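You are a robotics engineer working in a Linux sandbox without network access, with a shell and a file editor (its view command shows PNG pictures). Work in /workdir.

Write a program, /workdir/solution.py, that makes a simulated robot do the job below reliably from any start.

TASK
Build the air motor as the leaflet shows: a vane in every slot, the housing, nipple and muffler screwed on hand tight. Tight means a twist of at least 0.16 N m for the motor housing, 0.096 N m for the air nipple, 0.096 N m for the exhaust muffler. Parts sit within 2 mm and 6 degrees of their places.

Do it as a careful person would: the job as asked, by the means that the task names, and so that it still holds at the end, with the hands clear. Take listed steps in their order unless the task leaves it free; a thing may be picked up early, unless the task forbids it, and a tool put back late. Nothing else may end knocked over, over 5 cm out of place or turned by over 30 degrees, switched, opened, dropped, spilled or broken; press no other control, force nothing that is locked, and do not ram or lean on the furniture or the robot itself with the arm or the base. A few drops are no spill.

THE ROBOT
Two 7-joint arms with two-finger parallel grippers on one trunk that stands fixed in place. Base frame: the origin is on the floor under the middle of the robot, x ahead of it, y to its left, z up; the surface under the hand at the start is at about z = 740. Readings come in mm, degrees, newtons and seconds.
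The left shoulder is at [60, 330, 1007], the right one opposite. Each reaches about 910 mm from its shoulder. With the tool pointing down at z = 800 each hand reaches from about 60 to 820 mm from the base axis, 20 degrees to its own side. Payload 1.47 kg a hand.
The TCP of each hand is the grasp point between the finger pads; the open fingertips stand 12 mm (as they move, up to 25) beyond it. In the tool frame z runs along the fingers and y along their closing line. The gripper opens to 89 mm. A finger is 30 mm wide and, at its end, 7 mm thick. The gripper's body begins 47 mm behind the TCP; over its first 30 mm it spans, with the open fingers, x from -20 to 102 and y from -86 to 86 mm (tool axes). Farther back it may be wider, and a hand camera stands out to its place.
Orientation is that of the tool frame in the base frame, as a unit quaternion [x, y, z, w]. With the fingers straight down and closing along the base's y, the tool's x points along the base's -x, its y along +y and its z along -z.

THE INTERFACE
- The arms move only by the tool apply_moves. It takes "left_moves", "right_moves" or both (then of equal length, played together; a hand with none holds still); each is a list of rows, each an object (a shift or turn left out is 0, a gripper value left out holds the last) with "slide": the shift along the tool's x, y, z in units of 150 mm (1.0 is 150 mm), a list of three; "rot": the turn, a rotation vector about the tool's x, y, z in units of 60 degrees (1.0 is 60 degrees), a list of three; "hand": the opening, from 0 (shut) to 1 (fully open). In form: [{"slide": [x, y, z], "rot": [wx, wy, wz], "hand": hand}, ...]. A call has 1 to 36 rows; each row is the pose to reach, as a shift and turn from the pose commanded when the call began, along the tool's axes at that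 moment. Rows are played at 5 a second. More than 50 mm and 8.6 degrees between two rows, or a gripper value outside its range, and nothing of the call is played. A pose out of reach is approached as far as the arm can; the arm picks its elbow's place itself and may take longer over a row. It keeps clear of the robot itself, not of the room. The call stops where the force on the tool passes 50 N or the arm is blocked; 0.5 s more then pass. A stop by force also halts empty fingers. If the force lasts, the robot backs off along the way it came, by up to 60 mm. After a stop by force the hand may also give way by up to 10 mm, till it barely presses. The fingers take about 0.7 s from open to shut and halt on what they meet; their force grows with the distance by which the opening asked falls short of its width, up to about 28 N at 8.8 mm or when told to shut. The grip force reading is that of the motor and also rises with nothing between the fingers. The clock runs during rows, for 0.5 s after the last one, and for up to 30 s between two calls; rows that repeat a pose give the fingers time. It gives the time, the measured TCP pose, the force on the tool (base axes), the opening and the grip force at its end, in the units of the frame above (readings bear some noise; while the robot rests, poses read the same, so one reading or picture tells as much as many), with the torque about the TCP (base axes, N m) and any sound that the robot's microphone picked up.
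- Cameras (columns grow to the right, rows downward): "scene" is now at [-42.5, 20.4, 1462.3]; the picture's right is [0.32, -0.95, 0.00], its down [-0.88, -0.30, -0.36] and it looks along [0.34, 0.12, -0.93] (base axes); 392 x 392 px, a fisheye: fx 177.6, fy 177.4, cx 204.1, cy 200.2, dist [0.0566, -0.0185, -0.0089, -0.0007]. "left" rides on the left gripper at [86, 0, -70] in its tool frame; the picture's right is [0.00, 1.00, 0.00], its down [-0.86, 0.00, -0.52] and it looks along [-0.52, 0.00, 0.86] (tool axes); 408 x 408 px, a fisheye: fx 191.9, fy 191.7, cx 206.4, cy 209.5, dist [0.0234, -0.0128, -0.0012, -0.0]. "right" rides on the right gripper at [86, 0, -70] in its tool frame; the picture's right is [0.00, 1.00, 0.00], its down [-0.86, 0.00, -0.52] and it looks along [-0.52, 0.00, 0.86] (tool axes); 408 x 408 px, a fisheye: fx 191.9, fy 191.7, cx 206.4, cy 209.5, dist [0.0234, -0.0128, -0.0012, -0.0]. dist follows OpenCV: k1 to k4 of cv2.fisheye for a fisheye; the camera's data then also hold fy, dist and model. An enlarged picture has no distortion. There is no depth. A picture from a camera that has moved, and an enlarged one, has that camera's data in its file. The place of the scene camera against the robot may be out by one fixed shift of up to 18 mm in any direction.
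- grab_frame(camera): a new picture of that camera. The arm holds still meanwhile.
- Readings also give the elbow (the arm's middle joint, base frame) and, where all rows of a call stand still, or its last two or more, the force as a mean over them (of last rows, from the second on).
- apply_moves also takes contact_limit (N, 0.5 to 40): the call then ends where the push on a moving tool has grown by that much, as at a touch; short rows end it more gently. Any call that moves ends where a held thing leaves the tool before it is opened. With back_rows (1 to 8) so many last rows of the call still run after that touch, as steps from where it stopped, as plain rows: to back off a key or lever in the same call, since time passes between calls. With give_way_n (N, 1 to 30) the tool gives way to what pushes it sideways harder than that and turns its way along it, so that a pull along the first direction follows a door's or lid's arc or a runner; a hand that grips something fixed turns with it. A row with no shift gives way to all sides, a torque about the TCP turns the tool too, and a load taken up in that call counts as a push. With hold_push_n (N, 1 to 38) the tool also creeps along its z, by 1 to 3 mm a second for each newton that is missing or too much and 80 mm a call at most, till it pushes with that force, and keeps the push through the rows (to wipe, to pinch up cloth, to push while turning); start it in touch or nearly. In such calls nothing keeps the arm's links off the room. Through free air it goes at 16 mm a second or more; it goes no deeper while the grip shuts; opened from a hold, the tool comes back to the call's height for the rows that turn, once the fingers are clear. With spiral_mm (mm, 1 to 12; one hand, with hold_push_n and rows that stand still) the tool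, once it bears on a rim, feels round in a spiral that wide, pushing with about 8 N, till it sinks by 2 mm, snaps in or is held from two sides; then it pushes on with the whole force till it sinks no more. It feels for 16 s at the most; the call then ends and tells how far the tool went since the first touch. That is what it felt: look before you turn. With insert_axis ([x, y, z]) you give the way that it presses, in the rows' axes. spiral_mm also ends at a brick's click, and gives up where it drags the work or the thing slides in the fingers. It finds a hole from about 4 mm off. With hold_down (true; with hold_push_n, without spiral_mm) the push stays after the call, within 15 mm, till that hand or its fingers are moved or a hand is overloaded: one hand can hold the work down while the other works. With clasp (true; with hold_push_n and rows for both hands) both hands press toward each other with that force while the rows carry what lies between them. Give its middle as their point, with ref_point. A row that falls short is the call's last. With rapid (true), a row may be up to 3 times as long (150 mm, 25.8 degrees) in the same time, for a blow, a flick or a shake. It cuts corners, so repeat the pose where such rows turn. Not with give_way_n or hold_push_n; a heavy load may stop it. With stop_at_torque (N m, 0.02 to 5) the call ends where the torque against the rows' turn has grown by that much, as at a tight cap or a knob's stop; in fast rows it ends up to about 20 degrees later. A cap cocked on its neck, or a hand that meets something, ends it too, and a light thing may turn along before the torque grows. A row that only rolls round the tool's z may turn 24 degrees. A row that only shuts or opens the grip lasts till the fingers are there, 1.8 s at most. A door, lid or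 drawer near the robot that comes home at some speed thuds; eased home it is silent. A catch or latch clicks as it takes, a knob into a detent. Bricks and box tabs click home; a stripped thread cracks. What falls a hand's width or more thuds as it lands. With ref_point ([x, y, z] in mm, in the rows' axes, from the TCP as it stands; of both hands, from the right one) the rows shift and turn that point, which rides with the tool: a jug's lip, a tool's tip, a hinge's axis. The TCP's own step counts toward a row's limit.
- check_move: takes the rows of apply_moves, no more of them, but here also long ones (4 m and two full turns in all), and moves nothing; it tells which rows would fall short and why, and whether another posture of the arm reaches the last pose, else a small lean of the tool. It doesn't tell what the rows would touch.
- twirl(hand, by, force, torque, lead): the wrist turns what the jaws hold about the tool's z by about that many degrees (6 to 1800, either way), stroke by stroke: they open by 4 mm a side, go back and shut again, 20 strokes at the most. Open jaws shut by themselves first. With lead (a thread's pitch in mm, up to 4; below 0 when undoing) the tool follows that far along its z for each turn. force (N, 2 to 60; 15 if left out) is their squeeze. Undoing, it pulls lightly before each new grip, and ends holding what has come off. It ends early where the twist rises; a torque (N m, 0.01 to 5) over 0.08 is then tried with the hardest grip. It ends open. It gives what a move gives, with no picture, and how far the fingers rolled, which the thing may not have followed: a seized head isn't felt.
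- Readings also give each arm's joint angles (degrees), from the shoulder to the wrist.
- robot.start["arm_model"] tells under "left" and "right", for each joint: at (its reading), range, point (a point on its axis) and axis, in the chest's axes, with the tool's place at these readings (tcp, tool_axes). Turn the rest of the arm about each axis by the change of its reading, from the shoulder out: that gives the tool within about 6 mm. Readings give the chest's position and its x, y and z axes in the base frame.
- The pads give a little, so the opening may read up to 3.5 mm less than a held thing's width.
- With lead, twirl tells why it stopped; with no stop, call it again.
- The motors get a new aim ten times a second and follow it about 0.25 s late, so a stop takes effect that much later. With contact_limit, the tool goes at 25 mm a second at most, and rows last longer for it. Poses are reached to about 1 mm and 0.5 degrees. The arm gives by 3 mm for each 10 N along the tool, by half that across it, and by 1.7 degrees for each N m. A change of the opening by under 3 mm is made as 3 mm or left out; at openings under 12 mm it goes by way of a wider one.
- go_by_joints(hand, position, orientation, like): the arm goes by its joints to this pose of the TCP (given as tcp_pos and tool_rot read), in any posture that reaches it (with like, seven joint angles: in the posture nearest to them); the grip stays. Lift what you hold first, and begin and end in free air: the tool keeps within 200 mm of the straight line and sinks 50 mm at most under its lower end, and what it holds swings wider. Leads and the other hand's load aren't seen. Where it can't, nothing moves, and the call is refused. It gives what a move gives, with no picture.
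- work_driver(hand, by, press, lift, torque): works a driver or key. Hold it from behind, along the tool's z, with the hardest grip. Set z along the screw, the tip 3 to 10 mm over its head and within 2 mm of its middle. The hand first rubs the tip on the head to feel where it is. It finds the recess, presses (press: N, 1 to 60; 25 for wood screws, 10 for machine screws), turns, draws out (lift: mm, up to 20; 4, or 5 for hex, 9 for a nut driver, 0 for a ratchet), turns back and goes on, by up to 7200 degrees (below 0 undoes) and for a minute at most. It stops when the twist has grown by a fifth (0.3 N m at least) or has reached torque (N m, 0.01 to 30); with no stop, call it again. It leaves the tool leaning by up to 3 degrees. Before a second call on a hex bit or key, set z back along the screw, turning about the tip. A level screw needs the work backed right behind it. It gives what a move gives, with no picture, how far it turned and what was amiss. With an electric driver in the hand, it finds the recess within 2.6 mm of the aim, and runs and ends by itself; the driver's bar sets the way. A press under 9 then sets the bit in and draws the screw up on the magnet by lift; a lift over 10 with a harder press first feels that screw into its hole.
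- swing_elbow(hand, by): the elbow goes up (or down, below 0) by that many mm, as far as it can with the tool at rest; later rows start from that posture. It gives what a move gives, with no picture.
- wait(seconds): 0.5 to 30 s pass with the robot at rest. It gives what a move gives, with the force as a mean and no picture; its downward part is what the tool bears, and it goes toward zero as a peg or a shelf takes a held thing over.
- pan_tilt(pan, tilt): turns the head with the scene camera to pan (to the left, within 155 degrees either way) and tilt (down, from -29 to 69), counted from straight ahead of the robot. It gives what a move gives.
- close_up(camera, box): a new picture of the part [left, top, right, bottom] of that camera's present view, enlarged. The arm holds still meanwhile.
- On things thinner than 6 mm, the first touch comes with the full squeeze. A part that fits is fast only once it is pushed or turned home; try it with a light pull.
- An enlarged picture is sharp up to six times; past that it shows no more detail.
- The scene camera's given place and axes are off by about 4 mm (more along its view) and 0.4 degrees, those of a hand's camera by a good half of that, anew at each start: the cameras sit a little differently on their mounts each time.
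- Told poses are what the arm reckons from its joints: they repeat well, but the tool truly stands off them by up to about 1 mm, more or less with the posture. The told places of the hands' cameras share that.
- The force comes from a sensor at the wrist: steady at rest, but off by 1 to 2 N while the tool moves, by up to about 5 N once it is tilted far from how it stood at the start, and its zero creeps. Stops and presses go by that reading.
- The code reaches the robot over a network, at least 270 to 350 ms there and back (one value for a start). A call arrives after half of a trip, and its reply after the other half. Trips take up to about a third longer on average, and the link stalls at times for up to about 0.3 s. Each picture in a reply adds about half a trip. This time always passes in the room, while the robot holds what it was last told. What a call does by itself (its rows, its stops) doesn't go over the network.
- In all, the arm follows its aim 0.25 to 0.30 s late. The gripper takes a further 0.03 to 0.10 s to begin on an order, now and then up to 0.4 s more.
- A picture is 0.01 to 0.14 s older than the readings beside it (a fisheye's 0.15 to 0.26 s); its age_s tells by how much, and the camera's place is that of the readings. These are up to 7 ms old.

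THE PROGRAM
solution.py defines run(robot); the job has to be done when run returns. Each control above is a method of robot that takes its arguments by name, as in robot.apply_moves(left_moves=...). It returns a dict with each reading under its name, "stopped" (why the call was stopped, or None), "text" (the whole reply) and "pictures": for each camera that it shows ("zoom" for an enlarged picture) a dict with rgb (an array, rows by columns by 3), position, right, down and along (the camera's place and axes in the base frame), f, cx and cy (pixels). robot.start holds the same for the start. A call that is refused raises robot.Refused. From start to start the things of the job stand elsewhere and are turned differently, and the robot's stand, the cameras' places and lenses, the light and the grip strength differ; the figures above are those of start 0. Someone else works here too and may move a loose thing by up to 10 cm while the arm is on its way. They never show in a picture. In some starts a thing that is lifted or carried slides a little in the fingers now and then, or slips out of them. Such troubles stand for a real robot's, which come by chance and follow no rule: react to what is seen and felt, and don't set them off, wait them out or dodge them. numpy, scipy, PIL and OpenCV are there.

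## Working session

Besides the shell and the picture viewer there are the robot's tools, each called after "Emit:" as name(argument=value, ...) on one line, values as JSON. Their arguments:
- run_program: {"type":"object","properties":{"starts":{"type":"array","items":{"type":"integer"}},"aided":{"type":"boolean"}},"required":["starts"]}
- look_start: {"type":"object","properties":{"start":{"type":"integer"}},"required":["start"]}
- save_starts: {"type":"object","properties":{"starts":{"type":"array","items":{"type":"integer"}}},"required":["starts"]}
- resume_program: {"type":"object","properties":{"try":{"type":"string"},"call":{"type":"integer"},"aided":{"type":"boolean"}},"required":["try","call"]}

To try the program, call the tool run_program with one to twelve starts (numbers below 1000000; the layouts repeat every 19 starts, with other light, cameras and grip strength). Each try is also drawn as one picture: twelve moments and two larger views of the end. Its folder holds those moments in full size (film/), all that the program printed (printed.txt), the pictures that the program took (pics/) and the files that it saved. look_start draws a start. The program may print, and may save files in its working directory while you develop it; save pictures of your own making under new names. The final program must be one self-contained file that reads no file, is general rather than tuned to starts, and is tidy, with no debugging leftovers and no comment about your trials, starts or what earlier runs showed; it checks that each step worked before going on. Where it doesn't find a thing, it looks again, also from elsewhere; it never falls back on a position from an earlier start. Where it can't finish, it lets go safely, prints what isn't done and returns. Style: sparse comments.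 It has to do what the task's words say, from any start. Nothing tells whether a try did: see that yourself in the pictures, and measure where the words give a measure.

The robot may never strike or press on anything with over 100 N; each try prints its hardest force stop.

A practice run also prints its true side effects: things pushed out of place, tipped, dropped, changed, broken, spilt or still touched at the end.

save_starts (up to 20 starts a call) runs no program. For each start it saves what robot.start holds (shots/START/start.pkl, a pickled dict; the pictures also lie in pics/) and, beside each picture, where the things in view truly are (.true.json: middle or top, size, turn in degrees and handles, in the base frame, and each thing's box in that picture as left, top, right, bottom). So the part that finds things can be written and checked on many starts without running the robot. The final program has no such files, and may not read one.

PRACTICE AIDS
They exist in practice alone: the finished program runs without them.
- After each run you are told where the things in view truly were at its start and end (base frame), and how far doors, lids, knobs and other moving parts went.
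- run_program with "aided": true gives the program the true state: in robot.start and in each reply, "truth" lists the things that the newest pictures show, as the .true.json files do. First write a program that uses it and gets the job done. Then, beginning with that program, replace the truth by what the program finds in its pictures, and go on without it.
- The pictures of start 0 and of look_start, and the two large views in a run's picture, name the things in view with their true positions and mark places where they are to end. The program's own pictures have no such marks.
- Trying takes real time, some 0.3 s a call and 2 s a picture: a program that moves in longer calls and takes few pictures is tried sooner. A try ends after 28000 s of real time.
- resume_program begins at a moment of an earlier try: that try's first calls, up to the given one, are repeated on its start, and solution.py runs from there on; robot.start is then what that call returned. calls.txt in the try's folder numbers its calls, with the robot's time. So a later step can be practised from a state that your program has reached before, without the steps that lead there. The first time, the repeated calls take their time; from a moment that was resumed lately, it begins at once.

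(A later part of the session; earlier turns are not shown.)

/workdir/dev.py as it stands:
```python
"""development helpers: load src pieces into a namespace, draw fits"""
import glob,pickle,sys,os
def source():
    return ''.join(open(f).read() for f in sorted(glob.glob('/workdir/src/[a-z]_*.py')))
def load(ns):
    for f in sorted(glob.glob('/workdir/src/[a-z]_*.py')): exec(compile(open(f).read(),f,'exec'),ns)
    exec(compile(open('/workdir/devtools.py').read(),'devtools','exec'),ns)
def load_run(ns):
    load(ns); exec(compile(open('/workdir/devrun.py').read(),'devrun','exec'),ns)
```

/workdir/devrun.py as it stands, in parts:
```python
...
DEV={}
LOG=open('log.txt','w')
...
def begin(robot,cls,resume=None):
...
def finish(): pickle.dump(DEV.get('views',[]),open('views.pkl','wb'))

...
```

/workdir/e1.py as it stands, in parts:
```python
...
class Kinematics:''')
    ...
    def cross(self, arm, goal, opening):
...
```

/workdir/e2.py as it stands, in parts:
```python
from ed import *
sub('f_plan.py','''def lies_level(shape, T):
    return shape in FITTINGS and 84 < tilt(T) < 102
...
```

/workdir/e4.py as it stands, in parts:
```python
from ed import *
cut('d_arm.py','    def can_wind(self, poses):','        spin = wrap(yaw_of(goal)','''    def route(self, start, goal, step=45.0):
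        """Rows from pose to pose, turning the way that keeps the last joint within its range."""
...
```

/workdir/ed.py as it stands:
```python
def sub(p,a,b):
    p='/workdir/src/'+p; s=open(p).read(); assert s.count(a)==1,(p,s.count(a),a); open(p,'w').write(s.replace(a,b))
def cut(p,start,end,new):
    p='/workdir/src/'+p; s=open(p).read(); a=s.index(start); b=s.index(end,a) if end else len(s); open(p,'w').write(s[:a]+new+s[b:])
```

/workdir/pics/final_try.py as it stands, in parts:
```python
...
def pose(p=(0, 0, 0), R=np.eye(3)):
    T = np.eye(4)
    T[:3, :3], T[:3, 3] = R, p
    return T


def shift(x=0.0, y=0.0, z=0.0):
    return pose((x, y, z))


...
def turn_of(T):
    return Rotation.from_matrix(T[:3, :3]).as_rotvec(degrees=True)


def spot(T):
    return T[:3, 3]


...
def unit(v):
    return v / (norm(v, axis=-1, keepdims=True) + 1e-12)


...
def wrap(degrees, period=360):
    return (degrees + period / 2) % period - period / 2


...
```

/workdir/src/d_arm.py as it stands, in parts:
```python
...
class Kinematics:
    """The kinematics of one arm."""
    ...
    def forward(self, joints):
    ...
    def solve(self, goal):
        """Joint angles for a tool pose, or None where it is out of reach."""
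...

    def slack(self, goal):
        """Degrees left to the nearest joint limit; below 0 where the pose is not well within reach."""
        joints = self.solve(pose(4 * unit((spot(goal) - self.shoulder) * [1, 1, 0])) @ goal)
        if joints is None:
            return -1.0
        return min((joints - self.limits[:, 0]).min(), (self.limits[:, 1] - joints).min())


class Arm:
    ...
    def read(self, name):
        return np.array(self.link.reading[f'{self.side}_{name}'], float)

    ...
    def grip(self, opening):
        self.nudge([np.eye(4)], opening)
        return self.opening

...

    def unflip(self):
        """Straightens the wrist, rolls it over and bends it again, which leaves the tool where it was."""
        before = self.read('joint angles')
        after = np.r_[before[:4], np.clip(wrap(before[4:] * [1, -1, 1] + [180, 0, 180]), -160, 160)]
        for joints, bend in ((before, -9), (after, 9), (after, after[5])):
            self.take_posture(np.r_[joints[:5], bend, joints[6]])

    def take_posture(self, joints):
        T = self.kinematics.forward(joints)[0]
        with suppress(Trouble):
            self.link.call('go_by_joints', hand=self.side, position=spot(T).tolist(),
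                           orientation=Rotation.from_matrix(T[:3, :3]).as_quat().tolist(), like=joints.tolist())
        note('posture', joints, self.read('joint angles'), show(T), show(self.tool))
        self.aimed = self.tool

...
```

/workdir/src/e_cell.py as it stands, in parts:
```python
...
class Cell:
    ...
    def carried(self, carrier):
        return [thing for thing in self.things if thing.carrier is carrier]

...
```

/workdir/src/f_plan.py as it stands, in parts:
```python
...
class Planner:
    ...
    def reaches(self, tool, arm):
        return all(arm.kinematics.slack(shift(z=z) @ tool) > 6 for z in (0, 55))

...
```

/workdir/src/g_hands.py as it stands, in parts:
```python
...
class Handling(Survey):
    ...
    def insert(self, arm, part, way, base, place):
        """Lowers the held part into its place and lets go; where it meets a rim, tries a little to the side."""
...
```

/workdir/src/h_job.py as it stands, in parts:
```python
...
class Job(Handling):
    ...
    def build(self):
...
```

```bash
cd /workdir && cut -c1-420 runs/047_start84/log.txt
```

```text
[304 690s] [518.00 77.90 921.60] h1.3 z(0.3,0.1) [  58.5   68.4  -85.    64.2 -111.6  -94.6  175.7] True
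[305 690s] REACH left hand out of reach, approached as far as the arm can: row 1 (row 1: joint 6, 7 at its end (1 is at the shoulder); short by 18.0 mm and 0.0 degrees)
[306 691s] REACH left hand out of reach, approached as far as the arm can: row 1
[308 699s] posture [  68.    33.5 -121.3  125.6 -150.1   -9.   114.8] [  68.7   33.4 -123.   126.6 -143.4   -8.8  106.9] [410.30 699.48 1077.11] h-13.2 z(21.4,47.9) [411.00 699.10 1077.00] h-13.4 z(21.4,47.9)
[309 699s] REFUSED the robot refused: it found no way there; nothing moved
[309 699s] posture [  68.    33.5 -121.3  125.6   29.9    9.   -65.2] [  68.7   33.4 -123.   126.6 -143.4   -8.8  106.9] [433.19 755.89 1216.31] h-13.2 z(21.4,47.9) [411.00 699.10 1077.00] h-13.4 z(21.4,47.9)
[310 699s] REFUSED the robot refused: it found no way there; nothing moved
[310 699s] posture [  68.    33.5 -121.3  125.6   29.9   75.4  -65.2] [  68.7   33.4 -123.   126.6 -143.4   -8.8  106.9] [362.96 589.46 998.74] h1.1 z(0.6,-0.3) [411.00 699.10 1077.00] h-13.4 z(21.4,47.9)
[311 699s] REFUSED the robot refused: it found no way there; nothing moved
[311 699s] posture [ -26.62  -42.4    -0.01  147.11   -0.01   75.29 -116.61] [  68.7   33.4 -123.   126.6 -143.4   -8.8  106.9] [300.00 450.00 1000.00] h-90.0 z(0.0,0.0) [411.00 699.10 1077.00] h-13.4 z(21.4,47.9)
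[311 699s] [411.00 699.10 1077.00] h-13.4 z(21.4,47.9) [  68.7   33.4 -123.   126.6 -143.4   -8.8  106.9] False 2.9
[313 707s] [544.90 30.40 889.10] h1.5 z(-0.1,-0.2) [ 166.4  -36.3 -123.6   97.8  -32.9   64.2   54.1] False 2.9
```

```bash
cd /workdir && python3 - <<'E'
from ed import *
cut('d_arm.py',"    def unflip(self):","    def take_posture",'''    def unflip(self):
        """Straightens the wrist, rolls it over bit by bit and bends it the other way."""
        before = self.read('joint angles')
        after = np.r_[before[:4], np.clip(wrap(before[4:] * [1, -1, 1] + [180, 0, 180]), -160, 160)]
        for share, bend in ((0, -20), (0, 20), (0.25, 20), (0.5, 20), (0.75, 20), (1, 20), (1, after[5])):
            joints = before + share * (after - before)
            self.take_posture(np.r_[joints[:5], bend, joints[6]])

''')
E
```

```text
(no output)
```

Emit:
resume_program(try="045_start84", call=313)

```text
start 84: the program ran to its end; ended at 717 s after 13 calls; force stops 0; side effects: motor vane4 is still touched; picture: runs/048_start84/film.png
truly, at the start (base frame, mm): motor bearing middle [530.0, -183.0, 768.0], turned -90.0 degrees; motor bearing middle [530.0, -239.0, 768.0], turned -90.0 degrees; cylinder liner middle [400.0, 82.0, 758.0], turned 161.0 degrees; slotted rotor middle [463.0, -401.0, 780.0], turned -23.0 degrees; rotor vane middle [410.0, 365.0, 762.0], turned 0.0 degrees; rotor vane middle [410.0, 329.0, 762.0], turned 0.0 degrees; rotor vane middle [410.0, 293.0, 762.0], turned 0.0 degrees; rotor vane middle [410.0, 257.0, 762.0], turned 0.0 degrees; rotor vane middle [410.0, 221.0, 762.0], turned 0.0 degrees; rotor vane middle [410.0, 185.0, 762.0], turned 0.0 degrees; end plate middle [524.0, 392.0,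 747.0], turned -101.0 degrees; motor housing middle [357.0, -31.0, 774.0], turned -127.0 degrees; air nipple middle [358.0, -123.0, 748.0], turned -52.0 degrees; exhaust muffler middle [414.0, -228.0, 748.0], turned -55.0 degrees; fuse leaflet middle [726.0, -190.0, 873.0], turned 90.0 degrees; motor manifold middle [520.0, 30.0, 777.0], turned -90.0 degrees
truly, at the end (base frame, mm): motor bearing middle [530.0, -239.0, 768.0], turned -90.0 degrees; cylinder liner middle [520.0, 29.0, 792.0], turned -90.0 degrees; rotor vane middle [535.0, 29.0, 855.0], turned 2.0 degrees; rotor vane middle [410.0, 221.0, 762.0], turned 0.0 degrees; rotor vane middle [410.0, 185.0, 762.0], turned 0.0 degrees; end plate middle [524.0, 392.0, 747.0], turned -101.0 degrees; motor housing middle [357.0, -31.0, 774.0], turned -127.0 degrees; air nipple middle [358.0, -123.0, 748.0], turned -52.0 degrees; exhaust muffler middle [414.0, -228.0, 748.0], turned -55.0 degrees; motor manifold middle [520.0, 30.0, 777.0], turned -90.0 degrees; fuse leaflet middle [726.0, -190.0, 873.0], turned 90.0 degrees; motor leaflet middle [722.0, 291.0, 873.0], turned -85.0 degrees
```

```bash
cd /workdir && cut -c1-420 runs/048_start84/log.txt
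```

```text
[304 690s] [518.00 77.90 921.60] h1.3 z(0.3,0.1) [  58.5   68.4  -85.    64.2 -111.6  -94.6  175.7] True
[305 690s] REACH left hand out of reach, approached as far as the arm can: row 1 (row 1: joint 6, 7 at its end (1 is at the shoulder); short by 18.0 mm and 0.0 degrees)
[306 691s] REACH left hand out of reach, approached as far as the arm can: row 1
[308 699s] posture [  68.1   33.4 -121.4  125.7 -150.2  -20.   114.8] [  67.2   34.9 -122.3  126.6 -143.9  -20.6  108.3] [395.55 666.56 1042.17] h-8.9 z(19.3,43.0) [395.70 666.30 1042.80] h-8.9 z(19.3,43.1)
[309 700s] posture [  68.1   33.4 -121.4  125.7 -150.2   20.   114.8] [  70.    31.9 -122.8  126.  -149.5   20.7  112.5] [431.33 752.60 1192.21] h-26.2 z(22.9,52.3) [431.20 752.70 1192.20] h-26.3 z(23.0,52.2)
[310 702s] posture [  68.1   33.4 -121.4  125.7 -105.2   20.    69.8] [  67.    34.3 -120.9  125.5 -106.    18.9   71.4] [422.55 755.39 1188.43] h-9.5 z(9.7,56.5) [422.60 755.60 1188.20] h-9.9 z(10.0,56.4)
[311 704s] posture [  68.1   33.4 -121.4  125.7  -60.2   20.    24.8] [  67.8   33.7 -121.4  125.8  -59.8   19.3   24.4] [418.21 754.74 1179.48] h1.9 z(3.2,55.5) [418.60 754.90 1179.50] h1.6 z(3.4,55.5)
[312 706s] posture [  68.1   33.4 -121.4  125.7  -15.2   20.   -20.2] [  67.7   33.7 -121.   125.7  -14.5   20.   -20.4] [420.85 751.03 1170.62] h1.5 z(7.1,49.9) [421.10 751.00 1170.00] h1.6 z(7.1,49.9)
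[313 708s] posture [  68.1   33.4 -121.4  125.7   29.8   20.   -65.2] [  68.1   33.5 -121.2  125.9   29.8   19.7  -65. ] [428.93 746.44 1167.03] h-8.9 z(19.3,43.0) [428.90 746.10 1166.30] h-8.9 z(19.3,43.1)
[314 711s] posture [  68.1   33.4 -121.4  125.7   29.8   75.3  -65.2] [  67.7   33.9 -121.3  125.7   30.4   75.6  -65.6] [362.35 589.74 998.35] h1.1 z(0.6,-0.3) [361.80 589.60 998.90] h1.1 z(0.8,-0.3)
[315 711s] REFUSED the robot refused: it found no way there; nothing moved
[315 711s] posture [ -26.62  -42.4    -0.01  147.11   -0.01   75.29 -116.61] [  67.7   33.9 -121.3  125.7   30.4   75.6  -65.6] [300.00 450.00 1000.00] h-90.0 z(0.0,0.0) [361.80 589.60 998.90] h1.1 z(0.8,-0.3)
[315 711s] [361.80 589.60 998.90] h1.1 z(0.8,-0.3) [  67.7   33.9 -121.3  125.7   30.4   75.6  -65.6] False 2.9
[317 717s] [545.00 30.50 889.30] h1.6 z(-0.1,-0.0) [ 88.1  64.2 -86.8  94.5  64.5  85.3  -2.9] False 2.9
```

```bash
cd /workdir && cat > t32.py <<'E'
from t18 import *
st=pickle.load(open('runs/045_start84/state304.pkl','rb'))
rng=np.random.default_rng(0)
for side,sg in (('left',1),('right',-1)):
    K=Kinematics(st['start'],side); home=pose((300,450*sg,1000))@aim(90*sg); easy=K.solve(home)
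    def ik(goal,j):
        for _ in range(60):
            T,p,a=K.forward(j); e=np.r_[(spot(goal)-spot(T))/300,np.radians(turn_of(goal@inv(T)))]
            if norm(e)<2e-3: j=wrap(j); j[3]%=360; return j
            J=np.c_[np.cross(a,spot(T)-p)/300,a].T; c=np.degrees(J.T@np.linalg.solve(J@J.T+1e-3*np.eye(6),e)); j=j+c*min(1,25/abs(c).max())
    rows=[]
    while len(rows)<150:
        goal=pose((300,450*sg,1000))@aim(rng.uniform(-180,180),rng.choice([0,0,30,-30,45,-45]))
        j=ik(goal,rng.uniform(K.limits[:,0],K.limits[:,1]))
        if j is None or (j<K.limits[:,0]).any() or (j>K.limits[:,1]).any(): continue
        P=K.forward(j)[1]
        if P[3,2]<950: continue
        stops=[j]
        if j[5]<-25:
            a=np.r_[j[:5],20,j[6]]; b=np.r_[j[:4],np.clip(wrap(j[4]+180),-160,160),20,np.clip(wrap(j[6]+180),-160,160)]
            stops+=[a,b]
        stops+=[easy]
        path=[K.forward(a+t*(b-a)) for a,b in zip(stops,stops[1:]) for t in np.linspace(0,1,12)]
        tc=np.array([spot(T) for T,_,_ in path]); el=np.array([p[3] for _,p,_ in path])
        rows.append([j[5]<-25,*j[[0,1,2,4]],tc[:,2].min(),tc[:,0].min(),tc[:,0].max(),(sg*tc[:,1]).min(),(sg*tc[:,1]).max(),el[:,2].min()])
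    r=np.array(rows); np.set_printoptions(precision=0,suppress=True,linewidth=200)
    for f in (0,1):
        q=r[r[:,0]==f]; print(side,'flipped' if f else 'normal',len(q)); print(np.percentile(q[:,5:],[0,10,50,90,100],axis=0))
    print(r[np.argsort(r[:,5])[:6]])
E
python3 t32.py
```

```text
left normal 98
[[ 781. -158.  300.   90.  450.  954.]
 [ 816.  167.  300.  334.  450.  979.]
 [ 997.  251.  300.  419.  456. 1169.]
 [1000.  298.  305.  449.  490. 1259.]
 [1000.  300.  326.  450.  580. 1259.]]
left flipped 52
[[ 750.  -24.  312.   93.  450.  980.]
 [ 793.  286.  370.  221.  452. 1107.]
 [ 928.  300.  530.  427.  518. 1249.]
 [1000.  300.  634.  450.  760. 1259.]
 [1000.  300.  715.  450.  854. 1259.]]
[[   1. -137.   80.  151.  122.  750.  286.  437.  209.  477. 1105.]
 [   1.   58.   88. -140. -123.  760.  155.  325.  450.  772. 1060.]
 [   1.  107.   67. -150. -143.  767.  273.  343.  422.  644. 1164.]
 [   1. -131.   62.  147.  128.  775.  300.  485.  220.  480. 1182.]
 [   0. -157.   93.  146.  -51.  781.  148.  303.  324.  468. 1036.]
 [   0.  162.   68.  143.    8.  784.  -92.  319.  157.  566. 1156.]]
right normal 97
[[ 762. -133.  300.  118.  450.  966.]
 [ 822.  185.  300.  345.  450.  988.]
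 [ 911.  248.  300.  406.  454. 1133.]
 [1000.  298.  305.  449.  479. 1259.]
 [1000.  300.  324.  450.  578. 1259.]]
right flipped 53
[[ 777. -452.  338.  -88.  450. 1055.]
 [ 809.  161.  358.  172.  462. 1190.]
 [ 913.  300.  517.  450.  662. 1259.]
 [1000.  300.  625.  450.  818. 1259.]
 [1000.  300.  719.  450.  923. 1259.]]
[[   0.  137.  101. -145.   36.  762.   93.  300.  345.  521.  995.]
 [   0.  123.  105. -151.   51.  766.   87.  300.  342.  515.  978.]
 [   1. -152.   66.  131.  156.  777.  300.  500.  411.  532. 1157.]
 [   0.  120.   82. -156.   39.  778.  148.  300.  362.  497. 1097.]
 [   1.  125.   56. -146. -170.  780.  300.  454.  417.  556. 1209.]
 [   0.   96.  100. -156.   66.  782.  115.  300.  335.  490. 1002.]]
```

```bash
cd /workdir && sed -i "/note('posture'/d" src/d_arm.py && awk -F'[][ ]' '$2>=343 && $2<=372' runs/045_start85/log.txt | cut -c1-200; echo; awk -F'[][ ]' '$2>=336 && $2<=400' runs/045_start89/log.txt | cut -c1-200; echo; awk -F'[][ ]' '$2>=232 && $2<=320' runs/045_start95/log.txt | cut -c1-200
```

```text
[343 669s] see vane 0.84 [630.18 -79.39 774.25] h-45.0 z(0.2,-0.6) d [ -6.87 -12.43   8.26] r [0.6 0.4 0.7]
[343 669s] SEAT vane 8.26 7.6
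[343 669s] ===== 10 end plate [-120.   83.  135.  -59.] [-9. 44. 46. 88.]
[343 669s] STATE 
[343 669s] plan end plate left [586.25 191.13 771.73] h11.2 z(0.0,0.0) [620.07 -69.83 841.43] h-75.1 z(0.2,0.0)
[347 683s] see end plate 0.87 [585.44 191.00 739.68] h175.8 z(0.0,0.0) d [-0.81 -0.13  0.03] r [-0.   0.  -0.4]
[349 687s] down off [ 0.26 -0.1   0.54] [-0.1  0.1 -0.1] F [ 0.3 -0.1  0. ] 
[350 688s] grip off [ 0.26 -0.1   0.64] [-0.1  0.1 -0.1] F [ 0.2 -0.1  0.1] 0.0 
[350 688s] TROUBLE the fingers missed the end plate
[356 696s] confirm end plate 0.96 [646.25 209.05 736.97] h178.3 z(-0.3,-1.0) d [ 1.7   1.48 -3.03] r [ -0.4  -1.6 178.3]
[366 712s] inspect end plate 0.94 [645.61 208.36 739.74] h178.4 z(0.3,-0.4) seed [646.25 209.05 736.97]
[366 712s] plan end plate left [645.64 208.32 771.73] h13.4 z(-0.0,-0.0) [620.07 -69.83 841.43] h-75.1 z(0.2,0.0)
[370 726s] see end plate 0.87 [645.69 208.41 739.65] h177.4 z(-0.0,0.0) d [0.05 0.09 0.  ] r [-0. -0. -1.]
[372 731s] down off [-0.39 -0.11 -0.33] [ 0.1 -0.1  0.2] F [ 0.4 -0.1  0.3] 

[336 612s] see end plate 0.84 [600.99 26.25 809.80] h90.1 z(-0.1,0.1) d [-0.35 -0.44 70.11] r [ 0.  -0.   0.2]
[336 612s] SEAT end plate 70.11 70.0
[336 612s] ===== 11 second bearing [ 12.  35.  24. 113.] [ -32.  -42.    4. -120.]
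[336 612s] STATE 
[336 612s] plan bearing right [629.69 -239.13 793.00] h-105.0 z(-0.0,0.0) [600.50 26.68 849.90] h-105.1 z(0.1,-0.1)
[340 627s] see bearing 0.90 [630.12 -238.49 764.00] h0.0 z(0.0,-0.0) d [  0.44 -12.86  24.01] r [ 0. -0.  0.]
[343 634s] touch off [ 0.58 -0.01  0.05] [-0.2 -0.1  0. ] F [ 0.3 -0.1  0.4] stopped in row 7 (right hand): the force on the tool changed by as much as was asked; the commanded pose now lies on the ro
[347 640s] down off [-0.52  0.09  0.43] [0.1 0.1 0. ] F [ 0.4 -0.3 -0.1] 
[349 642s] grip off [-0.52  0.19  0.63] [0.1 0.1 0. ] F [ 0.3 -0.2 -0.1] 25.9 
[353 649s] slid 0.97 0.97
[353 649s] held bearing 0.97 [599.96 26.75 864.53] h0.0 z(0.1,-0.4) d [ 0.04 -0.03 -0.08] r [-0.1 -0.3 -0. ]
[354 649s] see manifold 0.98 [600.57 27.71 739.75] h90.1 z(-0.1,0.1) d [-0.08  1.26  0.07] r [0.  0.  0.2]
[354 649s] align off [-0.38 -1.39 -0.22] [ 0.5  0.2 -0.1] F [ 0.3 -0.1 -0.3] 1.25 
[357 653s] slid 0.98 0.98
[357 653s] held bearing 0.98 [600.65 27.81 851.27] h0.3 z(0.1,0.2) d [ 0.04 -0.   -0.04] r [-0.  0. -0.]
[358 653s] see manifold 0.98 [600.40 27.59 739.53] h90.0 z(-0.1,0.1) d [-0.17 -0.12 -0.22] r [ 0.   0.  -0.1]
[358 653s] align off [0.45 0.14 0.74] [-0.1  0.2  0.3] F [ 0.3 -0.2 -0.4] 0.37 
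[359 658s] lower off [ 0.12 -0.02 20.54] [-0.1  0.2 -0.1] F [ 0.2 -0.6 -0.8] 99.74 stopped in row 9 (right hand): the force on the tool changed by as much as was asked; the commanded pose now lies on 
[361 660s] slid 0.98 0.98
[361 660s] held bearing 0.98 [599.79 27.13 857.04] h0.3 z(0.9,4.5) d [ 0.07  0.05 -0.06] r [-0.2  4.6  0. ]
[362 660s] see manifold 0.98 [600.59 27.66 739.57] h90.0 z(-0.1,0.1) d [0.19 0.07 0.04] r [0. 0. 0.]
[362 660s] align off [-0.2   1.59  6.51] [-4.4  1.   0.3] F [ 0.3 -0.2 -0.4] 0.97 
[364 662s] see manifold 0.99 [600.74 27.78 739.77] h90.0 z(-0.0,0.0) d [0.15 0.13 0.2 ] r [ 0.  0. -0.]
[364 662s] align off [-0.58 -0.38  0.61] [ 0.2 -0.4 -0.1] F [ 0.4 -0.4 -0.4] 0.46 
[365 666s] lower off [ 0.1   0.75 21.21] [ 0.1 -0.   0.1] F [ 0.5  0.8 -2.4] 100.41 stopped in row 10 (right hand): the force on the tool changed by as much as was asked; the commanded pose now lies o
[367 668s] slid 0.25 0.37
[367 668s] held bearing 0.37 [601.34 30.24 852.59] h0.1 z(1.0,4.5) d [-2.05  0.04 -0.23] r [ 0.   4.8 -0. ]
[367 668s] TROUBLE the bearing is not in the fingers as it was
[373 682s] slid 0.29 0.83
[373 682s] held bearing 0.83 [427.66 -1.42 775.68] h-70.8 z(16.3,1.7) d [ 1.08  0.   -0.51] r [ 0.  16.5 -0.2]
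[375 688s] lower off [0.4  0.09 5.21] [-0.   0.1  0. ] F [ 0.4 -0.7  0.6] 1.21 stopped in row 11 (right hand): the force on the tool changed by as much as was asked; the commanded pose now lies on the
[382 698s] confirm bearing 0.99 [430.54 -4.53 736.21] h-160.0 z(-3.7,10.7) d [ 2.93 -3.48 -3.79] r [   2.5  -15.9 -159.3]
[393 715s] inspect bearing 0.91 [429.61 -1.92 739.61] h0.0 z(0.3,1.2) seed [430.54  -4.53 736.21]
[393 715s] plan bearing left [429.63 -1.83 769.02] h-105.0 z(0.0,0.0) [600.67 27.87 849.99] h-105.0 z(0.0,-0.0)
[397 728s] see bearing 0.84 [429.93 -1.99 739.99] h-0.0 z(0.0,0.0) d [ 0.31 -0.16 -0.01] r [-0.   0.  -0.1]
[400 734s] touch off [ 0.67 -0.11  0.06] [-0.2  0.   0. ] F [ 0.5 -0.1  0.8] stopped in row 6 (left hand): the force on the tool changed by as much as was asked; the commanded pose now lies on the row

[232 463s] see vane 0.76 [681.54 -27.41 773.69] h149.2 z(0.1,0.2) d [-7.1  12.07  7.24] r [-0.1 -0.  -0.3]
[232 463s] SEAT vane 7.24 7.6
[232 463s] ===== 9 vane 6 [-114.   89.  136.  -54.] [ 39.  60. -35.  45.]
[232 463s] STATE 
[232 463s] plan vane right [569.32 136.53 796.04] h-0.0 z(0.0,-0.0) [689.75 -8.83 835.63] h29.5 z(-0.1,-0.1)
[236 471s] see vane 0.89 [559.69 134.33 743.89] h-0.1 z(-0.3,0.1) d [ -0.63 -92.2    3.89] r [-0.1 -0.3 -0. ]
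[238 476s] down off [0.09 0.36 0.37] [ 0.2  0.  -0.1] F [-0.4  0.1 -0.1] 
[239 477s] grip off [0.09 0.36 0.57] [0.2 0.  0.4] F [-0.4  0.3 -0.3] 3.2 
[243 488s] held vane 0.80 [540.68 -20.94 775.06] h148.8 z(0.0,0.0) d [-0.53 -0.    0.08] r [-0. -0.  0.]
[245 493s] lower off [0.6  0.52 3.25] [-0.1 -0.1 -0.2] F [-0.8  0.   0.7] -0.73 stopped in row 13 (right hand): the force on the tool changed by as much as was asked; the commanded pose now lies on th
[247 497s] TROUBLE the hand cannot bring the vane to its place
[253 504s] confirm vane 0.73 [540.43 -20.13 735.36] h-31.7 z(0.4,-0.6) d [-0.62  1.58 -4.64] r [  0.4   0.5 -31.7]
[254 504s] confirm vane 0.52 [647.10 -193.67 751.82] h-174.2 z(-1.6,57.1) d [-30.6  -19.91  -2.18] r [ -37.5  -97.3 -103.9]
[255 504s] confirm vane 0.00 [657.37 -336.38 756.58] h4.2 z(-20.2,-30.8) d [-18.42  -2.14   2.58] r [ 31.1 -25.3  11.2]
[266 549s] inspect vane 0.77 [540.95 -19.20 740.21] h-28.3 z(-0.4,0.0) seed [540.43 -20.13 735.36]
[266 549s] plan vane right [548.74 -23.45 792.14] h-28.3 z(-0.0,0.0) [689.75 -8.83 835.63] h29.5 z(-0.1,-0.1)
[270 570s] see vane 0.95 [540.90 -19.52 740.00] h-30.3 z(0.1,0.1) d [ 0.09 -0.33  0.  ] r [-0.1  0.1 -2. ]
[272 574s] down off [0.11 0.12 0.26] [-0.1  0.1  0.1] F [-0.3  0.  -0.5] 
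[273 576s] grip off [0.11 0.12 0.36] [0.  0.1 0.1] F [-0.3  0.1 -0.7] 3.2 
[277 584s] held vane 0.79 [541.27 -19.56 774.42] h-106.6 z(-0.3,-0.1) d [-0.61 -0.    0.01] r [-0. -0.  0.]
[279 589s] lower off [0.72 0.01 4.19] [-0.  -0.2 -0. ] F [-0.8 -0.3  0. ] 0.2 stopped in row 12 (right hand): the force on the tool changed by as much as was asked; the commanded pose now lies on the 
[281 593s] TROUBLE the hand cannot bring the vane to its place
[287 604s] confirm vane 0.77 [541.18 -21.70 735.57] h75.1 z(0.4,-0.7) d [-0.42  1.64 -4.43] r [ 0.9 -0.2 75.1]
[298 628s] inspect vane 0.81 [540.92 -20.60 740.20] h-108.4 z(0.2,0.2) seed [541.18 -21.7  735.57]
[298 628s] plan vane right [543.82 -12.00 792.14] h71.6 z(-0.0,-0.0) [689.75 -8.83 835.63] h29.5 z(-0.1,-0.1)
[302 647s] see vane 0.92 [541.36 -20.43 740.00] h-106.8 z(0.1,-0.0) d [ 0.38  0.12 -0.  ] r [0.  0.1 1.6]
[304 651s] down off [ 0.2  -0.19  0.46] [0.1 0.1 0.3] F [-0.7 -0.1 -0.6] 
[305 653s] grip off [ 0.1  -0.29  0.46] [0.1 0.1 0.3] F [-0.6 -0.1 -0.7] 2.8 
[309 660s] held vane 0.80 [682.00 -13.05 836.64] h-150.4 z(0.5,0.4) d [-0.53 -0.01  0.09] r [ 0.  -0.4  0. ]
[310 660s] see manifold 0.94 [669.12 -20.45 739.88] h90.1 z(0.1,0.2) d [-0.09  0.16  0.02] r [-0.   0.   0.1]
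[311 660s] see rotor 0.98 [669.55 -20.51 766.48] h-150.4 z(0.1,0.2) d [-0.13 -0.36 26.6 ] r [-0.  0. -0.]
[311 660s] align off [-0.17  0.23  0.14] [-0.2  0.4  0. ] F [-0.6 -0.4 -0.9] 0.51 
[313 664s] see manifold 0.94 [669.36 -20.62 739.70] h90.0 z(0.1,0.2) d [ 0.24 -0.17 -0.18] r [-0.  -0.  -0.1]
[314 664s] see rotor 0.94 [669.84 -20.83 766.31] h-150.0 z(0.1,0.2) d [-0.28 -0.41 26.6 ] r [-0.  -0.   0.5]
[314 664s] align off [0.4  0.46 0.51] [-0.1 -0.1 -0.5] F [-0.6 -0.3 -0.7] 0.58 
[315 670s] lower off [-0.09 -0.1   1.01] [-0.1 -0.2 -0. ] F [-0.4 -0.1 -0.1] 16.09 
[318 674s] see manifold 0.94 [669.37 -20.41 739.80] h90.0 z(0.1,0.2) d [0.   0.21 0.09] r [-0. -0. -0.]
[319 674s] see rotor 0.83 [669.29 -20.92 766.40] h-150.6 z(0.1,0.2) d [-0.59  0.14 26.6 ] r [ 0.  -0.  -0.5]
[320 674s] see vane 0.82 [681.87 -14.32 774.57] h-151.7 z(0.5,0.6) d [-14.17   0.44   8.22] r [-0.5  0.4 -1.1]
[320 674s] SEAT vane 8.22 7.6
[320 674s] ===== 10 end plate [-114.   89.  136.  -54.] [ 38.  62. -31. -12.]
[320 674s] STATE 
[320 674s] plan end plate left [765.59 365.85 771.73] h145.5 z(-0.0,-0.0) [669.62 -20.12 841.88] h-30.0 z(-0.1,-0.2)
```

```bash
cd /workdir && python3 - <<'E'
from ed import *
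sub('d_arm.py','''    def slack(self, goal):
        """Degrees left to the nearest joint limit; below 0 where the pose is not well within reach."""
        joints = self.solve(pose(4 * unit(''','''    def slack(self, goal, spare=4):
        """Degrees left to the nearest joint limit; below 0 where the pose is not within reach with some mm to spare."""
        joints = self.solve(pose(spare * unit(''')
sub('f_plan.py','''        return all(arm.kinematics.slack(shift(z=z) @ tool) > 6 for z in (0, 55))''','''        """A plan leaves some reach to spare, which a hand may use up once it holds the part."""
        spare = 1 if self.cell.carried(arm) else 4
        return all(arm.kinematics.slack(shift(z=z) @ tool, spare) > 2 + spare for z in (0, 55))''')
E
cat > solution.py <<'E'
import sys; sys.path.insert(0,'/workdir')
import dev; dev.load_run(globals())
def run(robot):
    c=begin(robot,Job,'045_start79/state106.pkl')
    for a in c.arms: a.aimed=a.tool
    c.the(ROTOR).lost=True; c.arms[1].grip(89)
    steps=Job.steps
    Job.steps=lambda s: list(steps(s))[:5]
    DEV['cap']=1500
    try: c.build()
    except Exception: traceback.print_exc(file=LOG); print('CRASH')
    finish()
E
```

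```text
(no output)
```

Emit:
resume_program(try="045_start79", call=116)

```text
start 79: the program ran to its end; ended at 608 s after 102 calls; force stops 0; side effects: none; picture: runs/049_start79/film.png
truly, at the start (base frame, mm): motor bearing middle [730.0, -283.0, 768.0], turned -90.0 degrees; motor bearing middle [730.0, -339.0, 768.0], turned -90.0 degrees; cylinder liner middle [626.0, -14.0, 758.0], turned -176.0 degrees; slotted rotor middle [536.0, -60.0, 780.0], turned -59.0 degrees; rotor vane middle [610.0, 265.0, 762.0], turned 0.0 degrees; rotor vane middle [610.0, 229.0, 762.0], turned 0.0 degrees; rotor vane middle [610.0, 193.0, 762.0], turned 0.0 degrees; rotor vane middle [610.0, 157.0, 762.0], turned 0.0 degrees; rotor vane middle [610.0, 121.0, 762.0], turned 0.0 degrees; rotor vane middle [610.0, 85.0, 762.0], turned 0.0 degrees; end plate middle [758.0, 258.0, 747.0], turned 46.0 degrees; motor housing middle [528.0, -198.0, 774.0], turned -121.0 degrees; air nipple middle [755.0, -181.0, 750.0], turned -97.0 degrees; exhaust muffler middle [631.0, -191.0, 748.0], turned 71.0 degrees; motor manifold middle [720.0, -70.0, 777.0], turned -90.0 degrees; fuse leaflet middle [926.0, -290.0, 873.0], turned 90.0 degrees
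truly, at the end (base frame, mm): motor bearing middle [693.0, -71.0, 770.0], turned 90.0 degrees; motor bearing middle [730.0, -339.0, 768.0], turned -90.0 degrees; cylinder liner middle [693.0, -71.0, 792.0], turned -90.0 degrees; slotted rotor middle [693.0, -71.0, 806.0], turned -166.0 degrees; rotor vane middle [690.0, -57.0, 792.0], turned 104.0 degrees; end plate middle [758.0, 258.0, 747.0], turned 46.0 degrees; motor housing middle [528.0, -198.0, 774.0], turned -121.0 degrees; air nipple middle [755.0, -181.0, 750.0], turned -97.0 degrees; exhaust muffler middle [631.0, -191.0, 748.0], turned 71.0 degrees; filter lid middle [595.0, 600.0, 754.0], turned -90.0 degrees; filter element middle [595.0, 680.0, 751.0], turned -90.0 degrees
The air motor is built.
```

```bash
cd /workdir && cut -c1-200 runs/049_start79/log.txt
```

```text
[107 221s] ===== 3 rotor [ -45.  -44.   14. -127.] [  5.  18.  28. 124.]
[107 221s] STATE 
[110 227s] confirm rotor 0.67 [561.00 -64.93 760.37] h78.6 z(56.2,-11.3) d [-19.04   0.95  20.37] r [87.  49.  75.4]
[111 227s] confirm rotor 0.52 [610.84 -75.17 759.71] h-101.8 z(-56.1,11.7) d [ 75.47 -15.21  19.71] r [ 30.5 -88.6 -47.9]
[112 227s] confirm rotor 0.17 [456.98 -200.17 751.83] h-176.9 z(1.2,57.2) d [-19.07 -34.3   11.83] r [ -45.2  -93.6 -100.6]
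[113 227s] confirm rotor 0.29 [635.96 -83.55 768.35] h152.3 z(17.1,51.8) d [-26.08 -39.68  28.35] r [ -55.7 -129.6 -102.1]
[114 227s] confirm rotor 0.25 [689.38 -207.36 793.77] h155.2 z(10.5,52.5) d [-36.66 -49.48  53.77] r [ -53.4 -127.7  -93.5]
[115 227s] confirm rotor 0.20 [759.20 -343.78 783.72] h107.9 z(33.0,35.6) d [-10.84 -53.9   43.72] r [-109.7 -110.9  -86.2]
[126 332s] inspect rotor 0.63 [561.62 -64.71 758.64] h78.7 z(56.1,-11.6) seed [561.   -64.93 760.37]
[127 332s] see manifold 0.84 [692.47 -71.42 739.18] h90.0 z(0.1,-0.1) d [-0.05  0.05 -0.02] r [-0.  -0.  -0.1]
[128 332s] see liner 0.74 [692.66 -71.64 772.82] h90.1 z(0.4,0.2) d [-0.17 -0.11 33.64] r [-0.3  0.3  0.2]
[128 332s] SEAT liner 33.64 34.0
[128 332s] plan rotor right [589.04 -70.36 776.33] h-11.6 z(0.0,-0.0) [540.91 -72.12 775.72] h0.0 z(49.1,-0.0)
[132 374s] see rotor 0.67 [561.90 -64.99 759.55] h78.6 z(56.1,-11.6) d [ 0.29 -0.28 -0.26] r [0.1 0.2 0. ]
[134 378s] down off [-0.43 -0.26  0.16] [0.  0.  0.2] F [-0.3  0.2 -0.1] 
[135 380s] grip off [-0.33 -0.26  0.26] [ 0.   0.1 -0.4] F [-0.1  0.2  0.2] 40.0 
[139 388s] slid 0.56 0.58
[139 388s] held rotor 0.56 [540.80 -71.93 778.36] h108.0 z(28.6,0.0) d [ 0.12 -0.17  0.12] r [-0.1 -0.2 -0.1]
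[141 392s] lower off [0.5  0.18 4.84] [ 0.1 -0.2 -0. ] F [-0.4  0.3 -2. ] 0.84 stopped in row 11 (right hand): the force on the tool changed by as much as was asked; the commanded pose now lies on the
[147 404s] confirm rotor 0.70 [540.52 -71.55 741.69] h166.7 z(22.8,5.2) d [-10.29  -4.15   1.69] r [ 33.7  11.2 165.1]
[148 404s] confirm rotor 0.19 [472.80 -213.96 763.00] h-168.8 z(5.1,50.3) d [ -2.   -50.56  23.  ] r [ -27.4  -77.7 -133.2]
[149 404s] confirm rotor 0.23 [665.05 -77.50 794.96] h166.5 z(21.0,52.6) d [-27.75  -6.1   54.96] r [ -58.   -90.7 -123.1]
[150 404s] confirm rotor 0.27 [761.98 -174.18 778.74] h-78.3 z(-48.0,-15.5) d [ 49.17 -18.78  38.74] r [ 89.9 -82.3 -35.9]
[151 404s] confirm rotor 0.25 [707.85 -223.43 760.93] h171.2 z(3.9,56.6) d [-24.95 -62.03  20.93] r [ -37.1 -118.5 -104.8]
[162 499s] inspect rotor 0.64 [540.28 -71.24 741.31] h107.7 z(23.8,5.0) seed [540.52 -71.55 741.69]
[162 499s] plan rotor right [573.15 -64.34 813.30] h166.2 z(-23.8,-5.0) [692.72 -71.58 844.79] h165.0 z(-0.1,0.1)
[166 524s] see rotor 0.68 [540.59 -71.47 741.64] h107.8 z(23.5,5.2) d [ 0.31 -0.22 -0.14] r [-0.2 -0.4  0. ]
[168 529s] down off [ 0.03 -0.37 -0.36] [-0.1 -0.   0.1] F [-0.1  0.3  0.1] 
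[169 530s] grip off [-0.07 -0.27 -0.26] [-0.1 -0.   0.1] F [-0.3  0.3  0.2] 9.5 
[173 540s] slid 0.74 0.74
[173 540s] held rotor 0.74 [692.52 -72.73 821.45] h-15.2 z(0.5,0.2) d [ 0.13 -0.    0.03] r [-0.1 -0.5  0.1]
[174 540s] see manifold 0.93 [692.41 -71.95 739.15] h90.0 z(0.1,-0.1) d [-0.06 -0.53 -0.03] r [-0. -0.  0.]
[174 540s] align off [0.41 1.23 0.31] [-0.3  0.4 -0.2] F [-0.2  0.2 -3. ] 0.83 
[176 543s] slid 0.67 0.68
[176 543s] held rotor 0.67 [692.83 -73.38 806.54] h-14.8 z(-0.1,0.2) d [-0.01  0.04  0.01] r [-0.1 -0.1 -0.1]
[177 543s] see manifold 0.94 [692.53 -71.43 739.08] h90.0 z(0.1,-0.1) d [ 0.12  0.52 -0.06] r [-0. -0. -0.]
[177 543s] align off [-0.12  0.01  0.06] [-0.3 -0.2  0.2] F [-0.1  0.3 -3.2] 0.41 
[178 550s] lower off [0.77 0.36 2.86] [ 0.1 -0.3 -0.2] F [ 0.3  0.1 -1.5] 27.46 stopped in row 21 (right hand): the force on the tool changed by as much as was asked; the commanded pose now lies on th
[181 554s] see manifold 0.94 [692.84 -71.66 739.14] h90.0 z(0.1,-0.0) d [ 0.31 -0.23  0.06] r [-0. -0.  0.]
[182 554s] see rotor 0.83 [693.08 -71.54 765.48] h-15.5 z(-0.1,-0.1) d [ 0.14 -0.2  26.34] r [ 0.1 -0.2 -0.5]
[182 554s] SEAT rotor 26.34 26.6
[182 554s] ===== 4 vane 1 [ -44.  -44.   14. -127.] [-4. 61. 57. -5.]
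[182 554s] STATE 
[182 554s] plan vane left [625.20 265.47 793.03] h-0.1 z(-14.8,0.0) [686.02 -44.65 840.52] h104.5 z(3.6,-14.3)
[186 568s] see vane 0.91 [610.04 264.25 743.90] h-0.2 z(-0.1,0.0) d [-1.39 88.75  3.92] r [-0.  -0.1 -0. ]
[188 572s] down off [0.13 0.08 0.06] [ 0.1 -0.1  0. ] F [-0.1 -0.2 -0.6] 
[189 573s] grip off [0.13 0.08 0.06] [-0.  -0.1  0. ] F [ 0.  -0.1 -0.6] 2.7 
[193 582s] held vane 0.30 [689.38 -57.66 835.72] h104.6 z(0.1,0.2) d [-0.16  0.    0.05] r [-0.  -0.2  0. ]
[194 582s] see manifold 0.94 [692.57 -72.16 740.17] h89.8 z(0.2,-0.0) d [-0.27 -0.5   1.02] r [-0.   0.  -0.2]
[195 582s] see rotor 0.96 [692.74 -71.52 766.76] h-16.0 z(0.2,-0.0) d [ 0.66 -0.1  26.6 ] r [-0.  -0.  -0.3]
[195 582s] align off [-0.19 -0.12 -1.07] [-0.  -0.   0.6] F [ 0.2  0.1 -0.3] 0.13 
[197 586s] see manifold 0.95 [692.66 -71.71 740.87] h89.8 z(0.2,-0.1) d [0.1  0.45 0.71] r [0.  0.1 0.1]
[198 586s] see rotor 0.93 [692.78 -70.99 767.47] h-16.3 z(0.2,-0.0) d [ 0.75 -0.02 26.6 ] r [-0.  -0.  -0.4]
[198 586s] align off [-0.53 -0.89 -0.49] [ 0.  -0.   0.4] F [ 0.2  0.4 -0.4] 0.93 
[199 591s] lower off [0.06 0.48 1.81] [ 0.  -0.1 -0. ] F [-0.8  0.6  2.4] 21.91 
[202 595s] see manifold 0.96 [692.37 -72.06 740.34] h89.8 z(0.2,-0.1) d [-0.29 -0.34 -0.53] r [ 0. -0. -0.]
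[203 595s] see rotor 0.91 [692.76 -71.64 766.94] h-16.1 z(0.2,-0.1) d [ 0.44 -0.29 26.6 ] r [-0.  -0.   0.2]
[204 595s] see vane 0.94 [688.68 -56.88 774.57] h103.7 z(0.3,-0.5) d [-8.04 13.05  7.6 ] r [ 0.4  0.1 -0.2]
[204 595s] SEAT vane 7.6 7.6
```

```bash
cd /workdir && cat final.py && python3 final.py && python3 lint.py; wc solution.py; grep -n "note(\|DEV\|# dev\|open(" solution.py; tail -30 solution.py; cp solution.py old/final_050.py
```

```text
"""writes the self-contained program"""
import ast,glob,sys,re
src=''.join(open(f).read() for f in sorted(glob.glob('/workdir/src/*.py')))
lines=src.split('\n'); drop=set()
for n in ast.walk(ast.parse(src)):
    if isinstance(n,ast.Expr) and isinstance(n.value,ast.Call) and getattr(n.value.func,'id','')=='note': drop|=set(range(n.lineno-1,n.end_lineno))
out='\n'.join(l for k,l in enumerate(lines) if k not in drop and not l.endswith('# dev')).rstrip('\n')
out=out.replace('for k, (name, *step) in enumerate(self.steps()):','for name, *step in self.steps():')
out+='\n\n\ndef run(robot):\n    Job(robot).build()\n'
ast.parse(out); assert not re.search(r'\b(note|show|DEV)\b[(.\[]',out)
open(sys.argv[1] if len(sys.argv)>1 else '/workdir/solution.py','w').write(out); print(out.count('\n'),'lines')
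1913 lines
undefined note in transit
undefined show in transit
undefined note in see
undefined note in see_held
undefined note in inspect
undefined note in pick_out
undefined note in candidates
undefined note in find_again
undefined note in seize
undefined note in feel_top
undefined note in descend
undefined note in pick
undefined show in pick
undefined note in lower
undefined note in align
undefined note in drag
undefined note in height_of
undefined note in press
undefined note in screw
undefined note in tighten
undefined note in persist
undefined DEV in build
undefined note in build
unused globals ['Job']
unused methods ['build']
unknown attrs []
long lines [] lines 1935
 1913 12321 95731 solution.py
        yield 'end plate', self.mount, self.the(PLATE), PLATE_WAY
        yield 'second bearing', self.mount, bearings[1], UPPER_BEARING
        for shape, way in ((HOUSING, HOUSING_WAY), (NIPPLE, NIPPLE_WAY), (MUFFLER, MUFFLER_WAY)):
            yield f'putting on the {shape.name}', self.mount, self.the(shape), way
            yield f'screwing down the {shape.name}', self.screw, self.the(shape)

    def clear_hands(self):
        with suppress(Trouble):
            self.recover()
        for arm in self.arms:
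            with suppress(Trouble):
                for part in self.carried(arm):
                    self.put_away(arm, part)
            with suppress(Trouble):
                self.transit(arm, arm.home)

    def build(self):
        for name, *step in self.steps():
            try:
                self.persist(*step)
            except Trouble as trouble:
                print(f'Not done: {name} and all after it ({trouble}).')
                break
        else:
            print('The air motor is built.')
        self.clear_hands()


def run(robot):
    Job(robot).build()
```

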